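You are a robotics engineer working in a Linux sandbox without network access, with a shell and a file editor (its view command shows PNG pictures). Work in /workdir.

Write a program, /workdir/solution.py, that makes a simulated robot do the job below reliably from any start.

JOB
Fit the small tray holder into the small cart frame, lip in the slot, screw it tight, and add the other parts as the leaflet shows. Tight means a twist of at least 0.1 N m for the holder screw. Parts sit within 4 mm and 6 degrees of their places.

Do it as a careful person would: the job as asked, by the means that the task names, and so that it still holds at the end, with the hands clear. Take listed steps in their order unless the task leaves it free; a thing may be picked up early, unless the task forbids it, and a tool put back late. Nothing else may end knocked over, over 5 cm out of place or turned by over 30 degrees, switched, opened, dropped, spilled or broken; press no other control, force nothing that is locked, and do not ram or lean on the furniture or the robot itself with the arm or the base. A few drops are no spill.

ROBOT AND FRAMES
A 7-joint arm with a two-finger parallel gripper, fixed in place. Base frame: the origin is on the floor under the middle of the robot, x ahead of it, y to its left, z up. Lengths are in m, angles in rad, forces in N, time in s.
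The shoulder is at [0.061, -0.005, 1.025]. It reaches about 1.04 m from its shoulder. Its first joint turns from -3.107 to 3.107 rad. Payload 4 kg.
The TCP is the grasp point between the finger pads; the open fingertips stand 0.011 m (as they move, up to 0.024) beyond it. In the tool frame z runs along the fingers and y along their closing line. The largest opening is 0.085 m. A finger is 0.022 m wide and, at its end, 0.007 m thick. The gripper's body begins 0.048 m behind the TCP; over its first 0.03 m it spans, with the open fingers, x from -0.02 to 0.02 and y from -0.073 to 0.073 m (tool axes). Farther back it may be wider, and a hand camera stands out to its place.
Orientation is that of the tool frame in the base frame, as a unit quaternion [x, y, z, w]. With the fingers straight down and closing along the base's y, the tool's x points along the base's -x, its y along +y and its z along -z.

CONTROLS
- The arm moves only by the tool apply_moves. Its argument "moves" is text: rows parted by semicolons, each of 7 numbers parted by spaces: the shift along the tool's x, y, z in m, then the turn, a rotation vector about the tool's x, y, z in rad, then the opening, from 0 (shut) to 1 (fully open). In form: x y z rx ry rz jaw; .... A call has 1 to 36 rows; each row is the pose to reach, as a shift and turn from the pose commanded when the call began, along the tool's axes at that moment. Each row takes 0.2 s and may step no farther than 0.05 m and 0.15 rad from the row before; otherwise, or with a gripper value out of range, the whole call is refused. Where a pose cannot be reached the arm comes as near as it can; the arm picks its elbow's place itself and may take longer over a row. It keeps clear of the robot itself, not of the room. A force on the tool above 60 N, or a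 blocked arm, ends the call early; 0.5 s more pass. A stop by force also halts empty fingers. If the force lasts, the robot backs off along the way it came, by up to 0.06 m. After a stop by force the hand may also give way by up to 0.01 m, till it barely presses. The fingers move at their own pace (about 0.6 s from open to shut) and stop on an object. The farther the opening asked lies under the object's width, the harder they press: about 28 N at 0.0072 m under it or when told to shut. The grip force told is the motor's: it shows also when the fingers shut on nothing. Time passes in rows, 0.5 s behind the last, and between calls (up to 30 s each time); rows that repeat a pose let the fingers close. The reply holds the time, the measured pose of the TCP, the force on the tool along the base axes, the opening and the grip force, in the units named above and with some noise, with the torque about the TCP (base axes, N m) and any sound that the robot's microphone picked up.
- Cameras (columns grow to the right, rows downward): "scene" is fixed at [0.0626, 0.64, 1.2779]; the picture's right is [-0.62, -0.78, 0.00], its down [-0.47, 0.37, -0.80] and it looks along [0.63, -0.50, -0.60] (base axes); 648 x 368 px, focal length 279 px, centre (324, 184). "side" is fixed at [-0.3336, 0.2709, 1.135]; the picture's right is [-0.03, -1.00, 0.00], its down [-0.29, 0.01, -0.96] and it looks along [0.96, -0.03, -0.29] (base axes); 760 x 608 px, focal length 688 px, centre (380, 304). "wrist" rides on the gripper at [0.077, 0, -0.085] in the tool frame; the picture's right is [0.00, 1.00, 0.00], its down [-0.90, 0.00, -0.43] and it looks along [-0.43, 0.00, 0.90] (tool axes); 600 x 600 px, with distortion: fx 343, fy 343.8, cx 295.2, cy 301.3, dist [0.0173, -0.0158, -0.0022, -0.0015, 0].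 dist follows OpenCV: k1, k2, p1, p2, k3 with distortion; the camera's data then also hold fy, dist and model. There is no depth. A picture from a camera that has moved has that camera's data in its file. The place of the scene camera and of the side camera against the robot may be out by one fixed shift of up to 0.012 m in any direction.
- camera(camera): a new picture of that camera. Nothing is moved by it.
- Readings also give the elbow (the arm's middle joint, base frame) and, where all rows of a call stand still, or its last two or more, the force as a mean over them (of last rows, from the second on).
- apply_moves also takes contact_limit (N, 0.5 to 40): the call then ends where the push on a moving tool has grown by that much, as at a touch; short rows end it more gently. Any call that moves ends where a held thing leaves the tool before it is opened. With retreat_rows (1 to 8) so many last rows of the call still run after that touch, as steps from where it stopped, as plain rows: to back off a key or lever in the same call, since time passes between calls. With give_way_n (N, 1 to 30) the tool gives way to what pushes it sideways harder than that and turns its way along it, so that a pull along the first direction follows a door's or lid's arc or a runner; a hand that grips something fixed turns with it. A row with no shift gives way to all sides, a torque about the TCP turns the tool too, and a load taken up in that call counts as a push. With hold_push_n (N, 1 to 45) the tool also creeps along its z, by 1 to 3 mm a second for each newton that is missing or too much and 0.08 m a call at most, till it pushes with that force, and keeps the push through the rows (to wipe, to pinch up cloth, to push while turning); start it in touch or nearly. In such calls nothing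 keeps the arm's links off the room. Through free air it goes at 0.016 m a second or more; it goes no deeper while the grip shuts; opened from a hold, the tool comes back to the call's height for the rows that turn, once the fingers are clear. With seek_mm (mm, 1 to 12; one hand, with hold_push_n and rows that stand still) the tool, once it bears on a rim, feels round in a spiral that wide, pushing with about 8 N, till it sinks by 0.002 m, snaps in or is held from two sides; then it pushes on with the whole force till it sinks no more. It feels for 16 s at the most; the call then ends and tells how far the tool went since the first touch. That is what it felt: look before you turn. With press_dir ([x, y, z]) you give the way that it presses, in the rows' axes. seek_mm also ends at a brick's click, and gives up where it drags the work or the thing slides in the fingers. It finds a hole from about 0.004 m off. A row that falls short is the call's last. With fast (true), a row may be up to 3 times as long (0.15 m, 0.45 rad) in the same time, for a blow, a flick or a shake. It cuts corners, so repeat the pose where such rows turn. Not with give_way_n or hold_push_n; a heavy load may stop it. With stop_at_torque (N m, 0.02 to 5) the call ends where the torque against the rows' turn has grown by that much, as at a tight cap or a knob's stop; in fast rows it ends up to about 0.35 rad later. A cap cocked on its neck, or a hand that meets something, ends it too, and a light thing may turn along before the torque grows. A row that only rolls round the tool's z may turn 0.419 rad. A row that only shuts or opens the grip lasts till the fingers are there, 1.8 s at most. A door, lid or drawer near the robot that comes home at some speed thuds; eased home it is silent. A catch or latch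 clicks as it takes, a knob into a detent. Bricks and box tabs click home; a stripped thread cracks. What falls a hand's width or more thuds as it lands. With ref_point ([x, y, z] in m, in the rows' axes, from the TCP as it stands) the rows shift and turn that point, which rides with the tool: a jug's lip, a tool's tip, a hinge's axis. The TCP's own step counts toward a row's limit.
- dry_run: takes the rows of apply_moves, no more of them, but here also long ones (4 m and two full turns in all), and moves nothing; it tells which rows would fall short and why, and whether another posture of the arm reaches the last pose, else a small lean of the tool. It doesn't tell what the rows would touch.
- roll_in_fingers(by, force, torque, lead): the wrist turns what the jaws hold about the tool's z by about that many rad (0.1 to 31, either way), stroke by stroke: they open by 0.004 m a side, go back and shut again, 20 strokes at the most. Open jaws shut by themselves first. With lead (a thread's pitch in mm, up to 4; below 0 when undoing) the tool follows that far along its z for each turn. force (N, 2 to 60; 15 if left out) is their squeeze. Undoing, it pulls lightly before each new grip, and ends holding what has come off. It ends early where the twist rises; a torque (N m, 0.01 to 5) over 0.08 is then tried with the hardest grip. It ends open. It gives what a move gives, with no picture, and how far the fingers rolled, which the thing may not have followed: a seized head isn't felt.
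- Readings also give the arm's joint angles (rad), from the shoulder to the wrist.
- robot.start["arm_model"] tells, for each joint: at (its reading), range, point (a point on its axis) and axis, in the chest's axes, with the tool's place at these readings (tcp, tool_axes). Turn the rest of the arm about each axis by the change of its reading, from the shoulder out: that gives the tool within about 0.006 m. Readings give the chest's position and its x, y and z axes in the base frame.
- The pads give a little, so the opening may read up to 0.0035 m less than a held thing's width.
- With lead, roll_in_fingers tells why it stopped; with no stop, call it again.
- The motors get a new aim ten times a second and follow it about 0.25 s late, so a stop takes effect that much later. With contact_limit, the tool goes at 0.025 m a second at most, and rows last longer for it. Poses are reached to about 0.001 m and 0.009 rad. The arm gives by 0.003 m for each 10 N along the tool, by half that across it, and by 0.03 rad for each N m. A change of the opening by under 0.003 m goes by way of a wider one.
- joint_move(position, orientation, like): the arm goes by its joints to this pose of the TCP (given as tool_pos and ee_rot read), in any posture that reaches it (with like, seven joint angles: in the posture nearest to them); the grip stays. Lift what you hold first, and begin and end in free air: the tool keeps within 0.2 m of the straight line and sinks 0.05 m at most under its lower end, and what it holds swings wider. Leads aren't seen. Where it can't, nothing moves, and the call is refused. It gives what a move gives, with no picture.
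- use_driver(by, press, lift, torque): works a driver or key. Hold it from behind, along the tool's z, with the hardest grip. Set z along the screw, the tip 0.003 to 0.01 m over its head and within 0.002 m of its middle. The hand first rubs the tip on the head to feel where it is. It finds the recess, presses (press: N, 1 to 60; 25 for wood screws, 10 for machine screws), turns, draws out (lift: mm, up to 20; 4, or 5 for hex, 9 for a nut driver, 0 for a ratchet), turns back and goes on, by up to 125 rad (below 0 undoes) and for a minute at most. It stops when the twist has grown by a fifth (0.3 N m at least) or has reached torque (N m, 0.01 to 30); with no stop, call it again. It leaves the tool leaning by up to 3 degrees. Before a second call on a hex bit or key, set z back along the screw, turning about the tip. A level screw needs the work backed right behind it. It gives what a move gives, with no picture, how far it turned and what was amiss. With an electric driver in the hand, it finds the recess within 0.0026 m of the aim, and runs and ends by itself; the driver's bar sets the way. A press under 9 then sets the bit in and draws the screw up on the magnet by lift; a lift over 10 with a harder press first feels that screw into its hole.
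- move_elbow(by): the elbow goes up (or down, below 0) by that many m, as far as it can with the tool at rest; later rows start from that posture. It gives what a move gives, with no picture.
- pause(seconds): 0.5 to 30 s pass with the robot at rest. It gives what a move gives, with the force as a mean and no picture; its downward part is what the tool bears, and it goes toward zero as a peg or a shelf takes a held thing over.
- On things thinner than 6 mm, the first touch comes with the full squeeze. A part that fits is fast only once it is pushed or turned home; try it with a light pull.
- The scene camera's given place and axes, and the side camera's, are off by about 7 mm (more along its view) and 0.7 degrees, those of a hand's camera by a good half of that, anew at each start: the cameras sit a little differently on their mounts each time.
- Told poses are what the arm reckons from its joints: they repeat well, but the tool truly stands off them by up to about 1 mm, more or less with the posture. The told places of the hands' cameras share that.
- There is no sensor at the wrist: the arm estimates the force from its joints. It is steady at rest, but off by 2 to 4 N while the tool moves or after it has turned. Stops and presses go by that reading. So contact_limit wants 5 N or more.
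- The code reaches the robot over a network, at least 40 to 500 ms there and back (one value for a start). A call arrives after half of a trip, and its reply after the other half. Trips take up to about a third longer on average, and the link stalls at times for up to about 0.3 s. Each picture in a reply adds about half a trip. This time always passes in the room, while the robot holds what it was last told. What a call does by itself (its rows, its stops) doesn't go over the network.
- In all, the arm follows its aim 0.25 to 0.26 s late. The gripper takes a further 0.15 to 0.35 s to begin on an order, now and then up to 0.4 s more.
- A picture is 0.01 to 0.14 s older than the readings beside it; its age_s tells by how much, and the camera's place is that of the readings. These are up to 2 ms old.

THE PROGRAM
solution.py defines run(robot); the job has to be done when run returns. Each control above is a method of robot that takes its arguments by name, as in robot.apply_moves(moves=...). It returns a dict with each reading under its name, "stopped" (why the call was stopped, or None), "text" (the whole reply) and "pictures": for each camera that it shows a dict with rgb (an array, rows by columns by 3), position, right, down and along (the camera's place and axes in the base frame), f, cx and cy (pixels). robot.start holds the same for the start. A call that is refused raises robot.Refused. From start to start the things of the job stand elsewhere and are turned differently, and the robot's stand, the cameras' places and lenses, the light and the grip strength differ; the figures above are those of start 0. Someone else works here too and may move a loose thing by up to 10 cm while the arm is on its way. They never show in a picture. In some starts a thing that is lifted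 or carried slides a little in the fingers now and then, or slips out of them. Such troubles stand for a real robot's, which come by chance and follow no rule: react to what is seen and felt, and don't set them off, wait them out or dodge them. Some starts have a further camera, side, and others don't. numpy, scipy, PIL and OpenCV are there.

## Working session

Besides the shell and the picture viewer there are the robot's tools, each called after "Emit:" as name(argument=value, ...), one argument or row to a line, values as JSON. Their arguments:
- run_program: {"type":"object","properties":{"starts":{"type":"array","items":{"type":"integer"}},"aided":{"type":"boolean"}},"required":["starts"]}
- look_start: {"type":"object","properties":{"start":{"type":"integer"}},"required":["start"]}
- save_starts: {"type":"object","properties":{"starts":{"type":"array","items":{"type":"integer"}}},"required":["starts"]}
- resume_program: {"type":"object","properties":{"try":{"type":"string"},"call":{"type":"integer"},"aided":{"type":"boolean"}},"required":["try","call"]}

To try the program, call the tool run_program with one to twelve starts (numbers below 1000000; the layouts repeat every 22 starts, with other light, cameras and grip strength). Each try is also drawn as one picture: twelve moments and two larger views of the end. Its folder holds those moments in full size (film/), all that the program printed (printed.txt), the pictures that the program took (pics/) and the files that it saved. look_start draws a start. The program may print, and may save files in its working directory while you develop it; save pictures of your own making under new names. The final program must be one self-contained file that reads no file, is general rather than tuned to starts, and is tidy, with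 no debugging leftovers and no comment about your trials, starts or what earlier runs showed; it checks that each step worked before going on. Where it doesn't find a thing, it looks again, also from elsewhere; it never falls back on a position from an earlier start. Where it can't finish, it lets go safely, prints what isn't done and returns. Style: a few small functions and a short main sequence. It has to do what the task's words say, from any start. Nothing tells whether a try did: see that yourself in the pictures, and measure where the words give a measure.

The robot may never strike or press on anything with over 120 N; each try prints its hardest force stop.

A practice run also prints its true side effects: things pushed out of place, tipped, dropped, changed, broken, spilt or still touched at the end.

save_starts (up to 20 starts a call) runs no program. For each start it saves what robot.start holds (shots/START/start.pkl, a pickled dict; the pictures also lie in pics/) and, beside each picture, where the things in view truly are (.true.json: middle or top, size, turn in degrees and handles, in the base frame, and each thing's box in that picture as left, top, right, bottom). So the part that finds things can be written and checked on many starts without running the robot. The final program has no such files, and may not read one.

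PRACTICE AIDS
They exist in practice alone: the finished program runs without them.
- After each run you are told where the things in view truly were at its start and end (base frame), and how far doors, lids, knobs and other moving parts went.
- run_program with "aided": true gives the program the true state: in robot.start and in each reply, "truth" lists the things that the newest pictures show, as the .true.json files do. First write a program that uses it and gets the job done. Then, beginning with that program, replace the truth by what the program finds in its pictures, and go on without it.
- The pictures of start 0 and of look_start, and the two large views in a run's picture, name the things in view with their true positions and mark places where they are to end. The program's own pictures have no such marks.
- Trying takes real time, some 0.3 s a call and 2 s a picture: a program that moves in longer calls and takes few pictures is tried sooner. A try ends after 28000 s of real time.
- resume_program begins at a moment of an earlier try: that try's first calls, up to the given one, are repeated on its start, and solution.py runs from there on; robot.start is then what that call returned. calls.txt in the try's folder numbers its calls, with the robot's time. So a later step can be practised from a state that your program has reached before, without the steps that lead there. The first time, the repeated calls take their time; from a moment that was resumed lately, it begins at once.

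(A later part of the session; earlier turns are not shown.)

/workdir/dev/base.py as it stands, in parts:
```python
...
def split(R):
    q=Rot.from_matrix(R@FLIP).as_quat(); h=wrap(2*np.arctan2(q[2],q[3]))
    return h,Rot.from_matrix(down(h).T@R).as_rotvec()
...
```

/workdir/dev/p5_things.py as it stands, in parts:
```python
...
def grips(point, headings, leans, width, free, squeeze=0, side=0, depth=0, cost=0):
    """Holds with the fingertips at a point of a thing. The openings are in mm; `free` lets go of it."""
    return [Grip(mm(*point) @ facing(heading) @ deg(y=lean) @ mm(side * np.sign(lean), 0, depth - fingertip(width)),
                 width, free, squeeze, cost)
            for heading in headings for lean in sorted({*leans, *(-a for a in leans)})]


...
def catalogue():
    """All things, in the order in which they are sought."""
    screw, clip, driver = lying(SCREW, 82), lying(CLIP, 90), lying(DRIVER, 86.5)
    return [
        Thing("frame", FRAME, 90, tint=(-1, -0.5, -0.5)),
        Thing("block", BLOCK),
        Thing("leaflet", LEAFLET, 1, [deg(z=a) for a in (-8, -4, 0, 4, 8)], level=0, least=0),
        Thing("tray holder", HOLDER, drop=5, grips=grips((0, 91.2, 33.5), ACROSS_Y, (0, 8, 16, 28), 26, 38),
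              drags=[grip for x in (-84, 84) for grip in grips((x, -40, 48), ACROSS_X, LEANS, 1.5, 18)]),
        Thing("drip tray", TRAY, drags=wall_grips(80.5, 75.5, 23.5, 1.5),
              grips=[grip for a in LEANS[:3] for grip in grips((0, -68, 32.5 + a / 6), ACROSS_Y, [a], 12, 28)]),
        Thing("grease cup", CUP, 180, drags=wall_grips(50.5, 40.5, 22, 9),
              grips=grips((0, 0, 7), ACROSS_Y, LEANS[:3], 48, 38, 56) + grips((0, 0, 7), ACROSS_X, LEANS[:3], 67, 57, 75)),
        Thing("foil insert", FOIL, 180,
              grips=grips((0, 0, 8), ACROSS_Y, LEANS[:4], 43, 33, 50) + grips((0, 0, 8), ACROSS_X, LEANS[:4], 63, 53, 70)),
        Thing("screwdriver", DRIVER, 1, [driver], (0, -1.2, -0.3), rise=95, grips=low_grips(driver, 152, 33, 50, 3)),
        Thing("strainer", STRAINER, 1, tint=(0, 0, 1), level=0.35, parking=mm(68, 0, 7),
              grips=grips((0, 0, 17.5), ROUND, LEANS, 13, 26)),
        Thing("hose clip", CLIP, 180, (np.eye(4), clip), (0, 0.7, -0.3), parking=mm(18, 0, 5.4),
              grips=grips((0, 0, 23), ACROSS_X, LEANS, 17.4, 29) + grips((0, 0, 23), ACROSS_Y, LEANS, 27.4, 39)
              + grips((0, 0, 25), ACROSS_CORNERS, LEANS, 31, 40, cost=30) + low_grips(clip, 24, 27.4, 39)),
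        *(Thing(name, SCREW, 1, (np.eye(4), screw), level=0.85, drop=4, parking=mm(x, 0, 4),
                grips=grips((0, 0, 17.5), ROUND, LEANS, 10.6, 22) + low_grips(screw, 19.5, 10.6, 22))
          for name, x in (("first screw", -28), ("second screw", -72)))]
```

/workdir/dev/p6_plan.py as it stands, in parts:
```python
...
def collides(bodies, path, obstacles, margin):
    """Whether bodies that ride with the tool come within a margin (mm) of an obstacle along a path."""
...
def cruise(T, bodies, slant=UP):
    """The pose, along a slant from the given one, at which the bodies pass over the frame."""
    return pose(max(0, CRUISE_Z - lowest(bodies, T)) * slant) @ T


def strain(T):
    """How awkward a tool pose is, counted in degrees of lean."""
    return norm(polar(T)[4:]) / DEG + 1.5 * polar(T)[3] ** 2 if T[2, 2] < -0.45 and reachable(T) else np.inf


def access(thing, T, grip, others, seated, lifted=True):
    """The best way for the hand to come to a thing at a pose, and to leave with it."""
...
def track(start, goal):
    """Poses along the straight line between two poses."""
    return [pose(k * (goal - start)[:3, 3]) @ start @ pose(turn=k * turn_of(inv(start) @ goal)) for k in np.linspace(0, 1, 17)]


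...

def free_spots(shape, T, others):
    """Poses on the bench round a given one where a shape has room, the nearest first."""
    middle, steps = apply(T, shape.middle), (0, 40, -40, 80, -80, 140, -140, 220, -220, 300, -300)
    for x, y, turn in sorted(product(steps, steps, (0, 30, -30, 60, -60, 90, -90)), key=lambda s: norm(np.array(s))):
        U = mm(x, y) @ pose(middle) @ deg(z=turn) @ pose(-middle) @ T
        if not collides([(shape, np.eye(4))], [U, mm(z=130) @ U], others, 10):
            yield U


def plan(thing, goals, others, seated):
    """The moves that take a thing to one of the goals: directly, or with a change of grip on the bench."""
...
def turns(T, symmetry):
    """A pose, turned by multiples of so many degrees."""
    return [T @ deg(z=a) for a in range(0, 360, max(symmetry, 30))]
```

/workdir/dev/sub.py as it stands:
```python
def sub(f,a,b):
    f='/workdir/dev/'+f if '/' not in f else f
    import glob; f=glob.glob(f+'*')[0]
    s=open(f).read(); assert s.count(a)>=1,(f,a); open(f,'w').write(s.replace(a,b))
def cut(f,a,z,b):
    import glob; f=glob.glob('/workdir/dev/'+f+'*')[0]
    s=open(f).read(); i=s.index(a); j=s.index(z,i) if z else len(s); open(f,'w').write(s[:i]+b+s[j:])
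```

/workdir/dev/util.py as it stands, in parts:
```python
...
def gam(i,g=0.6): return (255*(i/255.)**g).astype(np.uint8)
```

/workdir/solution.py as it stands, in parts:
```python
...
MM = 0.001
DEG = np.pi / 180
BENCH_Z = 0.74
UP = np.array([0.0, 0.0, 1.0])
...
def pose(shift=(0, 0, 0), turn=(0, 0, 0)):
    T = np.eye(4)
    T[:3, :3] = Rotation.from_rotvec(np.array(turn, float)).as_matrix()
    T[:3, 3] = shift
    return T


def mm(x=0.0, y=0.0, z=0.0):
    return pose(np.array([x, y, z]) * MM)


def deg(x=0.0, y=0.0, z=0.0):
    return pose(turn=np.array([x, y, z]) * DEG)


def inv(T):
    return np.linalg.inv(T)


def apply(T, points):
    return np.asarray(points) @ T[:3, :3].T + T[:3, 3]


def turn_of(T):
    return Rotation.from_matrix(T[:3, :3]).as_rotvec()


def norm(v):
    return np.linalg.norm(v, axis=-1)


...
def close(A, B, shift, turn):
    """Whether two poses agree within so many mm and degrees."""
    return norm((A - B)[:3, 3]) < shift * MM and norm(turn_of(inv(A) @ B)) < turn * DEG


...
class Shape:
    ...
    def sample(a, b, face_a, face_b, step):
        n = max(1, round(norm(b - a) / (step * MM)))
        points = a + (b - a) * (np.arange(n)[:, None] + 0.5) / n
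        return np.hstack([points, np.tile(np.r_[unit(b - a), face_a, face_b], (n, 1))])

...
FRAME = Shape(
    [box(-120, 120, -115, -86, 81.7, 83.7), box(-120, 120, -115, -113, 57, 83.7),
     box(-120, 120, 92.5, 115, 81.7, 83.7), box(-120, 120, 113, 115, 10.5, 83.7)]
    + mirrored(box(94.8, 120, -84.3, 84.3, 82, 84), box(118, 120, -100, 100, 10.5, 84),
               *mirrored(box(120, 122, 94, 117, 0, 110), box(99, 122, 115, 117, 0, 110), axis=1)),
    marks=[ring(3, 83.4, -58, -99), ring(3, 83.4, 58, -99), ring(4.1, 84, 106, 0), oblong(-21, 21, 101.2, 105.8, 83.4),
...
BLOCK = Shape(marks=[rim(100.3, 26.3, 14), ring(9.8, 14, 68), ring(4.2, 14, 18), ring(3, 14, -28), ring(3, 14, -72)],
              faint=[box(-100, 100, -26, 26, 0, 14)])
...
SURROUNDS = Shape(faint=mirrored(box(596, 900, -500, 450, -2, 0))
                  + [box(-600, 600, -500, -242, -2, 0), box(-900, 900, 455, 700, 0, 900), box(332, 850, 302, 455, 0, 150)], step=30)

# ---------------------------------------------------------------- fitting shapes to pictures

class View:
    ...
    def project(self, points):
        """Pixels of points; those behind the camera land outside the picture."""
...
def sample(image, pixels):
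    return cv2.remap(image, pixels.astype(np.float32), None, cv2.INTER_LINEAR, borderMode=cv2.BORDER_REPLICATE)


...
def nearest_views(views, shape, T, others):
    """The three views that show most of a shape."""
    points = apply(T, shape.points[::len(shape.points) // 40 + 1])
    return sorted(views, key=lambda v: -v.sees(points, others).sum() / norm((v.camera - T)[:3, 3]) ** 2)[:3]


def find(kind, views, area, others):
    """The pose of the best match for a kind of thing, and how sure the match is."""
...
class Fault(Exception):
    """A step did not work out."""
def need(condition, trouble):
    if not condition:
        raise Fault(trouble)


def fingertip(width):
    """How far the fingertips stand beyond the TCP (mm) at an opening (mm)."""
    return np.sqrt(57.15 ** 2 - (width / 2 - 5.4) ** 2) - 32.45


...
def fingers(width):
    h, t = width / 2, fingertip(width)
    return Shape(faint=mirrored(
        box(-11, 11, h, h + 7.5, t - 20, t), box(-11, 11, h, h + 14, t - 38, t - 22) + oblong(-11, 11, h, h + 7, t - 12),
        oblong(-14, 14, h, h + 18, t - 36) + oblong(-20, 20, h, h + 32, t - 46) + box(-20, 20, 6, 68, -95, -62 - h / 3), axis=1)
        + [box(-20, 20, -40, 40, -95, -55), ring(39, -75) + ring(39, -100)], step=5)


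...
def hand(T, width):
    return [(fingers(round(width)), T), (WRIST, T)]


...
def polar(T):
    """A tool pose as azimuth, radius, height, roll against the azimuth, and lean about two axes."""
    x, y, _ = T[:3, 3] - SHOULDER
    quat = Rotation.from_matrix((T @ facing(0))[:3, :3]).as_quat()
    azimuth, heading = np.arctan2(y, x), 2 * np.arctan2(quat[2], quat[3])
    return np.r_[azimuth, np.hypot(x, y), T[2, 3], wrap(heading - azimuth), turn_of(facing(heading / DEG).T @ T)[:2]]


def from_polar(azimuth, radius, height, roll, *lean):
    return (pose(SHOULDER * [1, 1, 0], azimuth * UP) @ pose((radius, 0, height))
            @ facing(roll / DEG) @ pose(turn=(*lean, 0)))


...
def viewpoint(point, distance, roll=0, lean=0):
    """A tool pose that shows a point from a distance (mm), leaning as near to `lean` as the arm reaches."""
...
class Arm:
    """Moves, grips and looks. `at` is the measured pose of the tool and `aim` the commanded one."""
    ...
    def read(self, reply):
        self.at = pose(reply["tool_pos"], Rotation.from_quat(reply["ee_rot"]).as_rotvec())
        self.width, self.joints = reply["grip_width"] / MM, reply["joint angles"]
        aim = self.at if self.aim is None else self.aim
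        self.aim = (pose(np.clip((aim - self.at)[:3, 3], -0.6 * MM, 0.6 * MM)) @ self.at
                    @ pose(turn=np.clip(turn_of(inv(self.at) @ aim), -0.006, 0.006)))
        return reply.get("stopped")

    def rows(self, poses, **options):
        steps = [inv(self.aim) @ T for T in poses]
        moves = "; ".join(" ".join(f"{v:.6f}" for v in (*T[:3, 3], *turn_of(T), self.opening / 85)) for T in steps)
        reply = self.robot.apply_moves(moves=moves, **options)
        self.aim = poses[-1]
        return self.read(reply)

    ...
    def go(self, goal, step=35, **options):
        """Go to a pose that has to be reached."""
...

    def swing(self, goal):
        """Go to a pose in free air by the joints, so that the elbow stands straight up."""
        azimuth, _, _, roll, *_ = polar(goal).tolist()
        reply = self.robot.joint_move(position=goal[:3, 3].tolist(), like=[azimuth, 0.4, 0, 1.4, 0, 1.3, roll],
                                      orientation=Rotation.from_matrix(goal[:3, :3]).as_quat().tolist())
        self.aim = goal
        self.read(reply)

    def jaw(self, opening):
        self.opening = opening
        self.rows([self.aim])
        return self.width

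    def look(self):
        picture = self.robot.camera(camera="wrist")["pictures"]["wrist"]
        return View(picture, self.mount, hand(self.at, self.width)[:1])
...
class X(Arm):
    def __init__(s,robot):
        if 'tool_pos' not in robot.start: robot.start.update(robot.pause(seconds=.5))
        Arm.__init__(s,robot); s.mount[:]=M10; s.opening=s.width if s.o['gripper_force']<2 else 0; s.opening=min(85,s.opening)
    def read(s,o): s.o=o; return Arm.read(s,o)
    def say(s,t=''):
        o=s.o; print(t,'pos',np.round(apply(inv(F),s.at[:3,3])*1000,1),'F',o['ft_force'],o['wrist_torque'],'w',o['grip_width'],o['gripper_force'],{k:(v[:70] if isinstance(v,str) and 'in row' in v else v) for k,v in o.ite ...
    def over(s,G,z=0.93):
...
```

```bash
cd /workdir && cat > dev/p7_job.py <<'E'
# ---------------------------------------------------------------- looking round the bench

FRAME_LABEL = np.array([[(x, y, 83.7) for x in range(26, 62, 2)] for y in range(99, 109, 2)]) * MM
MOUNT_PLAY = (4, 4, 4, 0.5, 0.5, 0.5)
SURVEY = (-240, -50), (-470, -50), (-470, 200), (-240, 200), (0, 210), (260, 200), (490, 150), (490, -50), (260, -50), (0, -150)


class Bench:
    """Knows where the things are."""

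    def __init__(self, robot):
        self.robot, self.arm, self.things = robot, Arm(robot), catalogue()
        (self.frame, self.block, self.leaflet, self.holder, self.tray, self.cup, self.foil,
         self.driver, self.strainer, self.clip, *self.screws) = self.things
        self.held = self.grip = None

    def others(self, thing=None):
        known = [(t.shape, t.pose) for t in self.things if t.pose is not None and t is not thing]
        return known + [(SURROUNDS, self.frame.pose)]

    def bodies(self):
        """What rides with the tool."""
        return hand(np.eye(4), self.arm.width) + ([(self.held.shape, inv(self.grip.tool))] if self.held else [])

    def travel(self, goal):
        """Go to a pose in free air; by way of a high place near the robot if something is in between."""
        arm = self.arm
        path = [arm.aim] + arm.path(goal, 60)
        if not all(map(reachable, path[1:])) or collides(self.bodies(), path, self.others(self.held), 4):
            for azimuth, radius, _, roll, *lean in (polar(arm.aim), polar(goal)):
                stopped = arm.move(from_polar(azimuth, min(radius, 0.48), BENCH_Z + 0.33, np.clip(roll, -2.6, 2.6), *lean))
                need(not stopped, stopped)
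        stopped = arm.move(goal, 40)
        need(not stopped, stopped)
        if abs(arm.joints[2]) > 0.6:
            arm.read(self.robot.move_elbow(by=0.3))
        if not close(arm.at, goal, 1.5, 1.2):
            arm.go(goal)

    def look_at(self, point, distance, roll=0, lean=0):
        """A list with one view of a point, or with none if the hand cannot get there."""
        T = viewpoint(point, distance, roll, lean)
        if T is None or collides(self.bodies(), [T, T], self.others(), 15):
            return []
        self.travel(T)
        return [self.arm.look()]

    def find_frame(self):
        """Find the frame, and tell its rear by the label there."""
        arm, frame, views = self.arm, self.frame, []

        def view_from_afar(point, distance):
            arm.swing(viewpoint(point, distance, lean=8))
            self.robot.pause(seconds=0.5)
            return arm.look()

        for azimuth in (30, -30, 0, 60, -60):
            views.append(view_from_afar(apply(deg(z=azimuth), (0.55, 0, BENCH_Z)), 500))
            T, share, _ = max(matches(frame, views, (pose((0.45, 0, BENCH_Z)), 0.45, 0.8), []), key=lambda match: match[2])
            if len(views) > 1 and viewpoint(T[:3, 3], 400) is not None:
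                view = view_from_afar(T[:3, 3], 400)
                fits = [fit(FRAME, U, [view], play=(15, 15, 5, 0, 0, 5), reach=16) for U in turns(T, 90)]
                T, share = max(fits, key=lambda f: f[1] + 2 * sample(view.tones, view.project(apply(f[0], FRAME_LABEL)))[..., 0].std())
                if share > 0.5:
                    frame.pose = pose((BENCH_Z - T[2, 3]) * UP) @ T
                    return view
        raise Fault("the frame is not to be seen")

    def take_stock(self):
        """Measure the frame from all sides, which also tells how the camera sits, and find everything else."""
        frame, views = self.frame, [self.find_frame()]
        for distance, roll, lean in ((300, 0, 32), (330, 0, -10), (330, 125, 0), (330, -125, 0)):
            views += self.look_at(apply(frame.pose, UP * 0.05), distance, roll, lean)
            frame.pose, _ = fit(FRAME, frame.pose, views, reach=16, mount_play=MOUNT_PLAY)
        for x, y in SURVEY:
            views += self.look_at((frame.pose @ mm(x, y))[:3, 3], 380)
        frame.pose, share = fit(FRAME, frame.pose, views, mount_play=MOUNT_PLAY)
        need(share > 0.5, "the frame could not be measured")
        block = frame.pose @ mm(-275, 100)
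        self.block.pose, _ = fit(BLOCK, block, nearest_views(views, BLOCK, block, []), reach=16)
        for thing in self.things[2:]:
            area = (frame.pose @ mm(0, 300), 0.36, 0.2) if thing is self.leaflet else self.area()
            thing.pose = find(thing, views, area, self.others())

    def area(self):
        return self.frame.pose @ mm(0, 80), 0.59, 0.32

    def seek(self, thing):
        """Look for a thing anew: where it was last, then all over the bench and from other sides."""
        last, thing.pose, thing.seated, views = thing.pose, None, False, []
        points = [(self.frame.pose @ mm(x, y))[:3, 3] for x, y in ((0, 0), *SURVEY)]
        if last is not None:
            points = [np.r_[last[:2, 3], BENCH_Z]] + sorted(points, key=lambda p: norm(p - last[:3, 3]))
        self.arm.opening = 85
        for point in points:
            for roll, lean in ((0, 20), (100, -10), (-100, -10)):
                views += self.look_at(point, 340, roll, lean)
            thing.pose = find(thing, views, self.area(), self.others()) if views else None
            if thing.pose is not None:
                return
        raise Fault(f"the {thing.name} is not to be seen")

    def confirm(self, thing, view, play=(4, 4, 0, 0, 0, 5), about=None, least=0.35):
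        """Whether a view shows the thing where it is thought to be; if so, its pose is refined."""
        T, share = fit(thing.shape, thing.pose, [view], self.others(thing), play, about, reach=12)
        if share > least:
            thing.pose = T
        return share > least


# ---------------------------------------------------------------- handling

class Worker(Bench):
    def pick(self, thing, grip, slant=UP):
        arm = self.arm
        arm.opening = grip.free
        self.travel(cruise(thing.pose @ grip.tool @ STAND_OFF, hand(np.eye(4), grip.free), slant))
        arm.ease(thing.pose @ grip.tool @ STAND_OFF)
        need(self.confirm(thing, arm.look()), f"the {thing.name} is not where it was")
        arm.go(thing.pose @ grip.tool @ STAND_OFF)
        need(arm.feel(thing.pose @ grip.tool, 3) < 2.5, f"something is in the way to the {thing.name}")
        need(arm.jaw(grip.squeeze) > 0.5 * grip.width, f"the fingers missed the {thing.name}")
        self.confirm(thing, arm.look())
        self.held, self.grip = thing, grip._replace(tool=inv(thing.pose) @ arm.at)

    def check_hold(self):
        """See that the held thing is still there, and how it sits in the fingers; returns the view."""
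        arm, thing, view = self.arm, self.held, self.arm.look()
        thing.pose = was = arm.at @ inv(self.grip.tool)
        pads, others = arm.at @ mm(z=fingertip(arm.width) - 5), self.others(thing)
        found = [fit(thing.shape, pads @ slip @ inv(pads) @ was, [view], others, (3, 0.5, 3, 1, 6, 2), pads, reach=12) for slip in SLIPS]
        T, share = max([(found[0][0], found[0][1] + 0.08)] + found[1:], key=lambda match: match[1])
        if arm.width < 0.5 * self.grip.width or (self.grip.squeeze and share < 0.45):
            self.held = None
            raise Fault(f"the {thing.name} left the fingers")
        if share > 0.45 and not close(T, was, 1, 2):
            thing.pose, self.grip = T, self.grip._replace(tool=inv(T) @ arm.at)
        return view

    def lift(self, slant=UP):
        self.arm.ease(mm(z=self.held.rise) @ self.arm.aim, 15)
        self.held.seated = False
        self.arm.go(cruise(self.arm.aim, self.bodies(), slant), 15)

    def place(self, goal, base=None, slant=UP):
        """Lower the held thing onto the bench, or into its seat in `base`, and let go."""
        arm, thing = self.arm, self.held
        self.travel(cruise(mm(z=thing.rise) @ goal @ self.grip.tool, self.bodies(), slant))
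        self.check_hold()
        arm.ease(mm(z=thing.rise) @ goal @ self.grip.tool)
        view = self.check_hold()
        if base:
            seat = inv(base.pose) @ goal
            self.confirm(base, view, (1, 1, 0, 0, 0, 0.1), pose(goal[:3, 3]), least=0.5)
            goal = base.pose @ seat
        arm.go(mm(z=thing.rise - 5) @ goal @ self.grip.tool, 5)
        gap = arm.feel(goal @ self.grip.tool, 2)
        if gap > thing.drop + 1 and thing.parking is not None:
            gap = arm.seek_hole(goal @ self.grip.tool)
        need(gap < thing.drop + 2, f"the {thing.name} does not go down into its place")
        self.release(goal, base is not None, slant)

    def release(self, goal, seated, slant=UP):
        """Let go, draw back, and see that the thing stays at the goal."""
        arm, thing = self.arm, self.held
        arm.jaw(self.grip.free)
        thing.pose, thing.seated, self.held = goal, seated, None
        arm.go(arm.aim @ STAND_OFF, 8)
        seen = self.confirm(thing, arm.look(), (3, 3, 0.5 * seated, seated, seated, 4))
        arm.go(cruise(arm.aim, self.bodies(), slant), 20)
        need(seen and (not seated or close(thing.pose, goal, 3.5, 5 if thing.symmetry > 1 else 20)),
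             f"the {thing.name} does not sit as it should")

    def bring(self, thing, goals, base=None):
        """Take a thing to one of the goals; False if there is no way to do so."""
        for _ in range(3):
            moves = plan(thing, goals, self.others(thing), base is not None)
            if not moves:
                return False
            move = moves[0]
            self.pick(thing, move.grip, move.slant_out)
            if move.slide:
                for T in track(self.arm.aim, mm(z=1) @ move.goal @ self.grip.tool)[4::4]:
                    self.arm.ease(T, 15)
                self.release(move.goal, False, move.slant_in)
            else:
                self.lift(move.slant_out)
                self.place(move.goal, base if len(moves) == 1 else None, move.slant_in)
            if len(moves) == 1:
                return True
        return False

    def set_aside(self, thing):
        """Take a thing out of the way: into its hole in the block if it has one, else to a free spot."""
        if thing.parking is not None:
            done = self.bring(thing, turns(self.block.pose @ thing.parking, 1), self.block)
        else:
            spots = (T for T in free_spots(thing.shape, thing.pose, self.others(thing), 25) if not self.in_frame(T))
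            done = self.bring(thing, list(islice(spots, 20)))
        need(done, f"the hand cannot get at the {thing.name}")

    def in_frame(self, T):
        return T is not None and abs(apply(inv(self.frame.pose), T[:3, 3])[:2]).max() < 120 * MM

    def put(self, thing, base, seat):
        """Put a thing into its seat in another."""
        if not self.bring(thing, turns(base.pose @ seat, thing.symmetry), base):
            need(not thing.seated, f"the hand cannot get at the {thing.name}")
            self.set_aside(thing)
            need(self.bring(thing, turns(base.pose @ seat, thing.symmetry), base), f"the {thing.name} cannot be brought in")

    def let_go(self):
        raise NotImplementedError

    def attempt(self, step, thing, *details):
        if thing.pose is None:
            self.seek(thing)
        step(thing, *details)

    # ------------------------------------------------------------ the steps of the job

    def clear_frame(self):
        """Take out the parts that lie in the frame, where the holder would shut them in."""
        def ease_of_grip(thing):
            return min(access(thing, thing.pose, grip, self.others(thing), False).cost for grip in thing.grips)

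        while inside := [thing for thing in self.things if thing.grips and self.in_frame(thing.pose)]:
            self.attempt(self.set_aside, min(inside, key=ease_of_grip) if inside[1:] else inside[0])

    def start_screw(self, screw, hole):
        """Put a screw into its hole and run it down with the fingers."""
        arm = self.arm
        self.put(screw, self.frame, hole)
        grip = min(grips((0, 0, 17.5), ROUND, [0], 10.6, 22), key=lambda g: strain(screw.pose @ g.tool))
        self.pick(screw, grip)
        self.held = None
        for _ in range(6):
            if arm.read(self.robot.roll_in_fingers(by=14, force=15, torque=0.04, lead=1.0)):
                break
        self.held = screw
        self.release(self.frame.pose @ hole @ mm(z=-7.3), True)

    def tighten(self, screw):
        arm = self.arm
        tips = turns(pose(screw.pose[:3, 3]) @ mm(z=28), 1)
        tip = min(tips, key=lambda T: strain(T @ self.grip.tool))
        self.travel(cruise(tip @ self.grip.tool, self.bodies()))
        self.check_hold()
        arm.go(tip @ self.grip.tool, 5)
        arm.read(self.robot.use_driver(by=6, press=10, torque=0.35))
        arm.go(cruise(mm(z=5) @ arm.aim, self.bodies()), 5)

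    def drive_screws(self, driver):
        home = driver.pose
        self.put(driver, self.frame, DRIVER_STAND)
        stand = driver.pose
        self.pick(driver, min(FROM_BEHIND, key=lambda grip: strain(stand @ grip.tool)))
        self.lift()
        for screw in self.screws:
            self.tighten(screw)
        self.place(stand, self.frame)
        need(self.bring(driver, [home]), "the screwdriver cannot be put back")


SLIPS = [np.eye(4), mm(z=5), deg(y=12), deg(y=-12)]


E
cat > dev/p8_main.py <<'E'
def steps(w):
    return [
        ("find the parts", w.take_stock),
        ("clear the frame", w.clear_frame),
        ("fit the holder", lambda: w.attempt(w.put, w.holder, w.frame, mm(z=47))),
        ("put in the first screw", lambda: w.attempt(w.start_screw, w.screws[0], SCREW_HOLES[0])),
        ("put in the second screw", lambda: w.attempt(w.start_screw, w.screws[1], SCREW_HOLES[1])),
        ("tighten the screws", lambda: w.attempt(w.drive_screws, w.driver)),
        ("hang in the cup", lambda: w.attempt(w.put, w.cup, w.holder, mm(z=-26.8))),
        ("lay in the foil insert", lambda: w.attempt(w.put, w.foil, w.holder, mm(z=-25.3))),
        ("lay on the drip tray", lambda: w.attempt(w.put, w.tray, w.holder, mm(z=18.9))),
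        ("put in the strainer", lambda: w.attempt(w.put, w.strainer, w.tray, mm(z=-5))),
        ("push in the hose clip", lambda: w.attempt(w.put, w.clip, w.frame, CLIP_HOLE))]


def run(robot):
    todo = steps(Worker(robot))
    for name, step in todo:
        step()
E
python - <<'E'
exec(open('/workdir/dev/sub.py').read())
sub('p4','    def swing(self','''    def feel(self, goal, step, limit=8):
        """Go toward a pose until something is touched; returns how many mm are left."""
        left = np.inf
        while True:
            stopped = self.move(goal, step, contact_limit=limit)
            before, left = left, norm((self.at - goal)[:3, 3]) / MM
            if not stopped or left < 1.5 or left > before - 2:
                return left

    def ease(self, goal, limit=10):
        """Go gently to a pose that has to be reached."""
        need(self.feel(goal, 5, limit) < 3, "the hand met something on its way")

    def seek_hole(self, goal):
        """Feel for a hole under the held thing and push it in; returns how many mm it stays over the goal."""
        self.rows([self.aim] * 3, hold_push_n=8, seek_mm=3, press_dir=(-UP @ self.aim[:3, :3]).tolist())
        return (self.at - goal)[2, 3] / MM

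    def swing(self''')
sub('p6','def free_spots(shape, T, others):','def free_spots(shape, T, others, room=10):')
sub('p6','others, 10):','others, room):')
E
cat > dev/dbg.py <<'E'


# ---- dev only
import pickle,time,traceback,sys,os
np.set_printoptions(suppress=True,precision=1,linewidth=200)
W=None; LAST={}
def P6(T): return np.r_[T[:3,3]*1000,turn_of(T)/DEG]
def FP(T):
    U=inv(W.frame.pose)@T; return '%s y%.0f t%.1f'%((U[:3,3]*1000).round(1),np.arctan2(U[1,0],U[0,0])/DEG if abs(U[2,2])>.5 else np.arctan2(U[1,2],U[0,2])/DEG,np.arccos(min(1,abs(U[2,2])))/DEG)
class Spy:
    def __init__(s,r): s.r=r; s.n=0; s.start=r.start; s.Refused=r.Refused
    def __getattr__(s,k):
        def f(**kw):
            o=getattr(s.r,k)(**kw); s.n+=1; LAST.update(o); LAST['n']=s.n
            if k in('roll_in_fingers','use_driver','move_elbow') or o.get('stopped') or 'seek_mm' in kw or any('sound' in q or 'heard' in q for q in o):
                print('    @%d'%s.n,k,(apply(inv(W.frame.pose),o['tool_pos'])*1000).round(1) if 'tool_pos' in o and W.frame.pose is not None else '',o.get('ft_force'),o.get('grip_width'),{q:(v[:150 if k!='apply_moves' or q!='stopped' else 60] if isinstance(v,str) else v) for q,v in o.items() if v is not None and 'in row' not in q and q not in ('text','truth','pictures','elbow','chest axes','chest position','joint angles','ee_rot',"joints allow a turn about the tool's z of",'tool_pos','ft_force','wrist_torque','grip_width','gripper_force','mean force','stops so far','clock')})
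            return o
        return f
def truth(th):
    key={'first screw':'r screw','second screw':'r screw','screwdriver':'driver'}.get(th.name,th.name)
    c=apply(th.pose,th.shape.middle); L=[t for t in LAST.get('truth',[]) if key in t['name']]
    if not L: return ''
    t=min(L,key=lambda t:norm(t['centre']-c)); return 'TRUE d%s t%d'%(((t['centre']-c)@W.frame.pose[:3,:3]*1000).round(1),t['tilt'])
_fit=fit
def fit(*a,**k):
    r=_fit(*a,**k); LAST.setdefault('shares',[]).append(r); return r
def wrap_(cls,name,after=None,before=None):
    f=getattr(cls,name)
    def g(s,*a,**k):
        b=before(s,*a,**k) if before else None
        try: r=None; r=f(s,*a,**k); return r
        finally:
            if after: after(s,b,r,*a,**k)
    setattr(cls,name,g)
wrap_(Bench,'confirm',lambda s,b,r,th,*a,**k:print('   @%d confirm'%LAST['n'],th.name,'%.2f'%LAST['shares'][-1][1],'moved',P6(inv(b)@LAST['shares'][-1][0]),FP(th.pose),truth(th)),lambda s,th,*a,**k:th.pose)
def _h(s,b,r,*a,**k):
    th,g=b; print('   @%d hold'%LAST['n'],th.name,'w%.1f'%s.arm.width,['%.2f'%q[1] for q in LAST['shares']],P6(g.tool@inv(s.arm.at)@LAST['shares'][0][0]) if LAST['shares'] else '','USED '+str(P6(g.tool@inv(s.grip.tool))) if s.grip is not g else '',truth(th))
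def _hb(s,*a,**k): LAST['shares']=[]; return s.held,s.grip
wrap_(Worker,'check_hold',_h,_hb)
wrap_(Worker,'pick',lambda s,b,r,*a,**k:print('   w %.1f f %.1f'%(s.arm.width,LAST['gripper_force'])),lambda s,th,g,*a,**k:print('  @%d pick'%LAST.get('n',0),th.name,FP(th.pose),'roll/lean',(polar(th.pose@g.tool)[3:]/DEG).round(),'w',g.width))
wrap_(Worker,'place',None,lambda s,goal,*a,**k:print('  @%d place'%LAST['n'],FP(goal),'roll/lean',(polar(goal@s.grip.tool)[3:]/DEG).round()))
wrap_(Worker,'release',None,lambda s,goal,*a,**k:print('   release at',FP(s.arm.at@inv(s.grip.tool))))
wrap_(Bench,'seek',lambda s,b,r,th:print('  @%d SEEK'%LAST['n'],th.name,FP(th.pose) if th.pose is not None else None))
wrap_(Bench,'take_stock',lambda s,b,r:print(' F',P6(s.frame.pose),'M',P6(s.arm.mount)) if s.frame.pose is not None else 0)
_m=matches
def matches(th,*a):
    R=sorted(_m(th,*a),key=lambda m:-m[1]*m[2])
    if W.frame.pose is not None:
        alt=[r for r in R if norm((r[0]-R[0][0])[:3,3])>.02]; print('   match',th.name,FP(R[0][0]),'%.2f/%.2f'%R[0][1:],'alt %.2f/%.2f'%alt[0][1:] if alt else '')
    return R
_F=Fault.__init__
FAULTS=[]
def _fi(s,*a): _F(s,*a); print('  @%d FAULT'%LAST.get('n',0),*a); FAULTS.append('@%d %s'%(LAST.get('n',0),str(a[0])[:60]))
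Fault.__init__=_fi
_steps=steps; _run=run
def steps(w):
    global W; W=w; L=_steps(w)
    if STATE:
        st=pickle.loads(STATE); w.arm.mount[:]=st['mount']; w.arm.opening=min(85,w.arm.width); w.robot.n=st['n']
        for t,d in zip(w.things,st['things']): t.__dict__.update(d)
        w.__dict__.update(st['extra'])
        L=L[[n for n,_ in L].index(st['step']):]
    def mk(n,f):
        def g():
            print('== %s @%d t=%.0f cpu=%.0f'%(n,w.robot.n,LAST.get('clock',0),time.process_time()))
            pickle.dump(dict(step=n,n=w.robot.n,mount=w.arm.mount,things=[{k:v for k,v in t.__dict__.items() if k in('pose','seated','home')} for t in w.things],extra={}),open('state_%03d.pkl'%w.robot.n,'wb'))
            f()
        return g
    return [(n,mk(n,f)) for n,f in L if not any(k in n for k in SKIP)]
def run(robot):
    if 'tool_pos' not in robot.start: robot.start.update(robot.pause(seconds=.5))
    try: _run(Spy(robot))
    except Exception: print(traceback.format_exc()[-900:]); FAULTS.append('CRASH')
    print('.\n'*40); print('END calls',LAST['n'],'cpu %.0f'%time.process_time(),FAULTS)
E
cat > dev/build.py <<'E'
import sys,glob
a=dict(x.split('=') for x in sys.argv[1:])
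s=''.join(open(f).read() for f in sorted(glob.glob('/workdir/dev/p[0-9]_*.py')))
if not a.get('final'):
    s+='\nSTATE=%r\nSKIP=%r\n'%(open(a['state'],'rb').read() if 'state' in a else None,a['skip'].split(',') if 'skip' in a else [])+open('/workdir/dev/dbg.py').read()
    if 'extra' in a: s+=open(a['extra']).read()
open('/workdir/solution.py','w').write(s); compile(s,'s','exec')
E
python dev/build.py
```

```text
(no output)
```

Emit:
run_program(
  starts=[13],
  aided=true,
)

```text
start 13: the program ran to its end; ended at 202 s after 108 calls; force stops 0; side effects: none; picture: runs/028_start13/film.png
truly, at the start (base frame, m): small tray holder middle [0.429, 0.17, 0.769], turned -99.0 degrees; grease cup middle [0.39, -0.352, 0.755], turned 111.0 degrees; foil insert middle [0.388, -0.53, 0.756], turned 151.0 degrees; small drip tray middle [0.628, -0.449, 0.763], turned 37.0 degrees; drain strainer middle [0.696, 0.019, 0.754], turned 121.0 degrees; holder screw middle [0.499, -0.063, 0.751], turned -177.0 degrees; holder screw middle [0.572, 0.08, 0.751], turned 92.0 degrees; hose clip middle [0.683, 0.283, 0.757], turned 109.0 degrees; cross screwdriver middle [0.467, 0.324, 0.755], turned -10.0 degrees
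truly, at the end (base frame, m): small tray holder middle [0.527, -0.107, 0.816], turned -90.0 degrees; grease cup middle [0.39, -0.352, 0.755], turned 111.0 degrees; foil insert middle [0.388, -0.53, 0.756], turned 151.0 degrees; small drip tray middle [0.628, -0.449, 0.763], turned 37.0 degrees; drain strainer middle [0.696, 0.019, 0.754], turned 121.0 degrees; holder screw middle [0.572, 0.08, 0.751], turned 92.0 degrees; hose clip middle [0.683, 0.283, 0.757], turned 109.0 degrees; cross screwdriver middle [0.467, 0.324, 0.755], turned -10.0 degrees; grease catcher leaflet middle [0.854, -0.17, 0.873], turned -90.0 degrees
rew @81 t=159 cpu=22
  @81 pick first screw [-302.7   99.1    4. ] y60 t0.1 roll/lean [-5. -0.  0.] w 10.6
   @84 confirm first screw 0.77 moved [ 0.7  0.1 -0.  -0.  -0.  -0.1] [-302.4   99.8    4. ] y60 t0.1 TRUE d[-0.1  0.3  0.1] t0
   @88 confirm first screw 0.73 moved [ 0.9  1.2 -0.   0.   0.   0.3] [-303.   101.2    4. ] y60 t0.1 TRUE d[ 0.5 -1.1  0.1] t1
   w 10.8 f 35.5
  @90 place [-58.  -99.   77.5] y30 t0.0 roll/lean [-9.  0. -0.]
   @92 hold first screw w10.8 ['0.58', '0.54', '0.60', '0.88'] [  1.4   1.1  -1.7  10.  -10.6   0. ] USED [-2.1 -2.4 -2.1 -0.3 -0.4 -0. ] TRUE d[0.9 2.6 1.9] t1
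   @94 hold first screw w10.8 ['0.91', '0.71', '0.71', '0.49'] [-0.9 -0.9 -1.9  0.6 -1.  -0.1] USED [-0.9 -0.9 -1.9  0.6 -1.  -0.1] TRUE d[1.  3.9 4.1] t1
   @94 confirm frame 0.94 moved [-0.8 -0.7  0.   0.   0.  -0. ] [ 0. -0.  0.] y0 t0.0 
    @96 apply_moves [-56.6 -95.  127.2] [3.3, 2.0, 2.8] 0.0108 {'stopped': 'stopped in row 11: the force on the tool changed by as much '}
   release at [-58.1 -98.6  81. ] y30 t0.2
   @101 confirm first screw 0.40 moved [-1.7 -2.5  0.   0.1 -0.1  0. ] [ -58.2 -102.1   77.5] y30 t0.1 TRUE d[ -1.3 -94.2 -84.4] t80
  @102 pick first screw [ -58.2 -102.1   77.5] y30 t0.1 roll/lean [7. 0. 0.] w 10.6
   @105 confirm first screw 0.43 moved [-0.7  0.2  0.   0.   0.   0. ] [ -58.9 -102.3   77.5] y30 t0.1 TRUE d[ -0.6 -93.9 -84.4] t80
  @108 FAULT the fingers missed the first screw
   w 0.0 f 27.6
in g
    f()
    ~^^
  File "solution.py", line 1014, in <lambda>
    ("put in the first screw", lambda: w.attempt(w.start_screw, w.screws[0], SCREW_HOLES[0])),
                                       ~~~~~~~~~^^^^^^^^^^^^^^^^^^^^^^^^^^^^^^^^^^^^^^^^^^^^
  File "solution.py", line 959, in attempt
    step(thing, *details)
    ~~~~^^^^^^^^^^^^^^^^^
  File "solution.py", line 976, in start_screw
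    self.pick(screw, grip)
    ~~~~~~~~~^^^^^^^^^^^^^
  File "solution.py", line 1061, in g
    try: r=None; r=f(s,*a,**k); return r
                   ~^^^^^^^^^^
  File "solution.py", line 863, in pick
    need(arm.jaw(grip.squeeze) > 0.5 * grip.width, f"the fingers missed the {thing.name}")
    ~~~~^^^^^^^^^^^^^^^^^^^^^^^^^^^^^^^^^^^^^^^^^^^^^^^^^^^^^^^^^^^^^^^^^^^^^^^^^^^^^^^^^^
  File "solution.py", line 383, in need
    raise Fault(trouble)
<run_path>.Fault: the fingers missed the first screw

.
.
.
.
.
.
.
.
.
.
.
.
.
.
.
.
.
.
.
.
.
.
.
.
.
.
.
.
.
.
.
.
.
.
.
.
.
.
.
.

END calls 108 cpu 24 ['@108 the fingers missed the first screw', 'CRASH']
```

```bash
cd /workdir; grep -v '^\.$' runs/028*/printed.txt
```

```text
== find the parts @0 t=0 cpu=0
    @15 move_elbow [ 34.3  14.6 295.1] [0.1, -1.6, -0.2] 0.0852 {'out of reach, approached as far as the arm can': 'row 1'}
   match leaflet [-10.5 228.9   0. ] y0 t0.0 0.67/0.32 alt 0.62/0.31
   match tray holder [-275.9  -97.     0. ] y-9 t0.0 0.86/0.46 
   match drip tray [342.5  98.7   0. ] y127 t0.0 0.98/0.61 alt 0.21/0.47
   match grease cup [ 245.9 -138.9    0. ] y21 t0.0 0.99/0.65 alt 0.38/0.53
   match foil insert [ 423.5 -140.5    0. ] y61 t0.0 0.97/0.60 alt 0.27/0.48
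   match screwdriver [-411.5   37.4    7.2] y-101 t86.5 0.69/0.35 alt 0.31/0.32
   match strainer [-125.1  167.     0. ] y1 t0.0 0.90/0.55 
   match hose clip [-389.   154.5    0. ] y21 t0.0 0.88/0.52 
   match first screw [-43.3 -30.9   0. ] y-1 t0.0 0.94/0.47 alt 0.85/0.43
   match second screw [-186.7   42.6    0. ] y0 t0.0 0.85/0.43 alt 0.38/0.59
 F [ 528.3 -105.8  740.    -0.    -0.   -90. ] M [ 0.4 -2.1  3.2  0.2  0.5  0.5]
== clear the frame @39 t=65 cpu=20
  @39 pick first screw [-43.3 -30.9   0. ] y-1 t0.0 roll/lean [-38.   0. -10.] w 10.6
   @42 confirm first screw 0.82 moved [0.3 0.1 0.  0.  0.  0. ] [-43.  -30.9   0. ] y-1 t0.0 TRUE d[0.2 1.6 0.1] t0
   @46 confirm first screw 0.90 moved [-0.2 -0.3  0.   0.   0.  -0.3] [-43.2 -31.2   0. ] y-2 t0.0 TRUE d[1.4 0.9 0.1] t2
   w 10.8 f 35.8
  @48 place [-303.1  100.2    4. ] y60 t0.0 roll/lean [ -4.   0. -10.]
   @50 hold first screw w10.8 ['0.92', '0.92', '0.92', '0.92'] [-1.5 -1.4 -2.3  1.4  0.2  0.8] USED [-1.5 -1.4 -2.3  1.4  0.2  0.8] TRUE d[-0.5  3.9  2.6] t2
   @52 hold first screw w10.8 ['0.92', '0.82', '0.70', '0.85'] [-0.  -0.3 -0.9  1.2 -0.7  0.6]  TRUE d[-0.3  4.2  2.3] t1
   @52 confirm block 1.00 moved [0.7 0.3 0.  0.  0.  0. ] [-274.4  100.5    0. ] y0 t0.0 
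    @54 apply_moves [-304.4  107.8   55.1] [0.1, -2.1, -0.4] 0.0108 {'stopped': 'stopped in row 11: the force on the tool changed by as much '}
    @55 apply_moves [-304.6  108.    55.1] [-1.2, -0.9, 0.3] 0.0108 {'stopped': 'stopped in row 5: the force on the tool changed by as much a'}
    @56 apply_moves [-301.9  105.4   45.3] [-1.3, 0.7, 0.0] 0.0108 {'stopped': 'stopped in row 3: it sank and bears again, or is held from t', 'the tool went since the first touch': [-0.0027, -0.0028, -0.0098]}
   release at [-300.6   98.1    1.8] y60 t1.3
   @59 confirm first screw 0.87 moved [-0.5 -0.7 -0.   0.  -0.1 -0. ] [-302.    99.7    4. ] y60 t0.1 TRUE d[0.2 1.  0.1] t2
== fit the holder @61 t=126 cpu=22
  @61 pick tray holder [-275.9  -97.     0. ] y-9 t0.0 roll/lean [62.  0.  0.] w 26
   @64 confirm tray holder 0.81 moved [ 0.6 -0.   0.   0.   0.   0.1] [-275.3  -97.1    0. ] y-9 t0.0 TRUE d[0.1 1.2 0.4] t0
   @68 confirm tray holder 0.86 moved [-0.   0.3  0.   0.   0.   0. ] [-275.3  -96.8    0. ] y-9 t0.0 TRUE d[ 0.  -0.1  0.4] t0
   w 26.0 f 35.6
  @70 place [ 0.  0. 47.] y0 t0.0 roll/lean [100.   0.   0.]
   @72 hold tray holder w26.0 ['0.78', '0.79', '0.44', '0.43'] [-0.4  0.5  0.6  0.2  0.3  0.1]  TRUE d[ 0.2  0.6 -0.1] t0
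   @74 hold tray holder w26.0 ['0.80', '0.80', '0.38', '0.44'] [ 0.1  0.3  0.7  0.1  0.2 -0.1]  TRUE d[-0.1  0.1  0.9] t0
   @74 confirm frame 0.78 moved [ 0.7  0.6  0.   0.   0.  -0. ] [0. 0. 0.] y0 t0.0 
   release at [ 0.   1.2 50.5] y-0 t0.4
   @80 confirm tray holder 0.89 moved [ 0.   1.1  0.4 -0.   0.1  0.1] [ 0.   1.1 47.4] y0 t0.1 TRUE d[ 0.4  0.5 -0. ] t0
== put in the first screw @81 t=159 cpu=22
  @81 pick first screw [-302.7   99.1    4. ] y60 t0.1 roll/lean [-5. -0.  0.] w 10.6
   @84 confirm first screw 0.77 moved [ 0.7  0.1 -0.  -0.  -0.  -0.1] [-302.4   99.8    4. ] y60 t0.1 TRUE d[-0.1  0.3  0.1] t0
   @88 confirm first screw 0.73 moved [ 0.9  1.2 -0.   0.   0.   0.3] [-303.   101.2    4. ] y60 t0.1 TRUE d[ 0.5 -1.1  0.1] t1
   w 10.8 f 35.5
  @90 place [-58.  -99.   77.5] y30 t0.0 roll/lean [-9.  0. -0.]
   @92 hold first screw w10.8 ['0.58', '0.54', '0.60', '0.88'] [  1.4   1.1  -1.7  10.  -10.6   0. ] USED [-2.1 -2.4 -2.1 -0.3 -0.4 -0. ] TRUE d[0.9 2.6 1.9] t1
   @94 hold first screw w10.8 ['0.91', '0.71', '0.71', '0.49'] [-0.9 -0.9 -1.9  0.6 -1.  -0.1] USED [-0.9 -0.9 -1.9  0.6 -1.  -0.1] TRUE d[1.  3.9 4.1] t1
   @94 confirm frame 0.94 moved [-0.8 -0.7  0.   0.   0.  -0. ] [ 0. -0.  0.] y0 t0.0 
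    @96 apply_moves [-56.6 -95.  127.2] [3.3, 2.0, 2.8] 0.0108 {'stopped': 'stopped in row 11: the force on the tool changed by as much '}
   release at [-58.1 -98.6  81. ] y30 t0.2
   @101 confirm first screw 0.40 moved [-1.7 -2.5  0.   0.1 -0.1  0. ] [ -58.2 -102.1   77.5] y30 t0.1 TRUE d[ -1.3 -94.2 -84.4] t80
  @102 pick first screw [ -58.2 -102.1   77.5] y30 t0.1 roll/lean [7. 0. 0.] w 10.6
   @105 confirm first screw 0.43 moved [-0.7  0.2  0.   0.   0.   0. ] [ -58.9 -102.3   77.5] y30 t0.1 TRUE d[ -0.6 -93.9 -84.4] t80
  @108 FAULT the fingers missed the first screw
   w 0.0 f 27.6
in g
    f()
    ~^^
  File "solution.py", line 1014, in <lambda>
    ("put in the first screw", lambda: w.attempt(w.start_screw, w.screws[0], SCREW_HOLES[0])),
                                       ~~~~~~~~~^^^^^^^^^^^^^^^^^^^^^^^^^^^^^^^^^^^^^^^^^^^^
  File "solution.py", line 959, in attempt
    step(thing, *details)
    ~~~~^^^^^^^^^^^^^^^^^
  File "solution.py", line 976, in start_screw
    self.pick(screw, grip)
    ~~~~~~~~~^^^^^^^^^^^^^
  File "solution.py", line 1061, in g
    try: r=None; r=f(s,*a,**k); return r
                   ~^^^^^^^^^^
  File "solution.py", line 863, in pick
    need(arm.jaw(grip.squeeze) > 0.5 * grip.width, f"the fingers missed the {thing.name}")
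    ~~~~^^^^^^^^^^^^^^^^^^^^^^^^^^^^^^^^^^^^^^^^^^^^^^^^^^^^^^^^^^^^^^^^^^^^^^^^^^^^^^^^^^
  File "solution.py", line 383, in need
    raise Fault(trouble)
<run_path>.Fault: the fingers missed the first screw


END calls 108 cpu 24 ['@108 the fingers missed the first screw', 'CRASH']
```

```bash
cd /workdir && cat > dev/crops.py <<'E'
import sys,cv2,numpy as np,glob
sys.path.insert(0,'/workdir/dev')
from util import gam
# run x0 y0 x1 y1 scale cols calls...
run=glob.glob('/workdir/runs/'+sys.argv[1])[0]; x0,y0,x1,y1=map(int,sys.argv[2:6]); s=float(sys.argv[6]); c=int(sys.argv[7]); T=[]
for n in sys.argv[8:]:
    im=cv2.resize(gam(cv2.imread('%s/pics/%03d_wrist.png'%(run,int(n))),.7)[y0:y1,x0:x1],None,fx=s,fy=s,interpolation=cv2.INTER_CUBIC if s>1 else cv2.INTER_AREA); cv2.putText(im,n,(4,18),0,.6,(0,255,0),2); T.append(im)
while len(T)%c: T.append(T[0]*0)
cv2.imwrite('/tmp/m.png',np.vstack([np.hstack(T[i:i+c]) for i in range(0,len(T),c)]))
E
ls runs/028*/pics/*wrist.png | sed 's/.*\///; s/_wrist.png//' | tr '\n' ' '; sed -n 40,50p runs/028*/calls.txt | cut -c1-100; python dev/crops.py '028*' 230 290 370 450 2.6 4 42 46 50 59 88 94 101 105
```

```text
000 004 008 011 014 016 020 024 027 029 031 034 036 038 041 043 045 048 052 057 062 065 074 080 085 090 092 099 104 109 113 115 123 128 40 86.0 s apply_moves
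41 89.4 s apply_moves
42 89.7 s camera
43 90.8 s apply_moves
44 94.8 s apply_moves
45 96.2 s apply_moves
46 96.3 s camera
47 98.4 s apply_moves
48 100.6 s apply_moves
49 103.6 s apply_moves
50 103.7 s camera[ WARN:0@0.015] global loadsave.cpp:275 findDecoder imread_('/workdir/runs/028_start13/pics/042_wrist.png'): can't open/read file: check file path/integrity
Traceback (most recent call last):
  File "/workdir/dev/crops.py", line 7, in <module>
    im=cv2.resize(gam(cv2.imread('%s/pics/%03d_wrist.png'%(run,int(n))),.7)[y0:y1,x0:x1],None,fx=s,fy=s,interpolation=cv2.INTER_CUBIC if s>1 else cv2.INTER_AREA); cv2.putText(im,n,(4,18),0,.6,(0,255,0),2); T.append(im)
                  ~~~^^^^^^^^^^^^^^^^^^^^^^^^^^^^^^^^^^^^^^^^^^^^^^^^^^^^^^
  File "/workdir/dev/util.py", line 28, in gam
    def gam(i,g=0.6): return (255*(i/255.)**g).astype(np.uint8)
                                   ~^~~~~
TypeError: unsupported operand type(s) for /: 'NoneType' and 'float'
```

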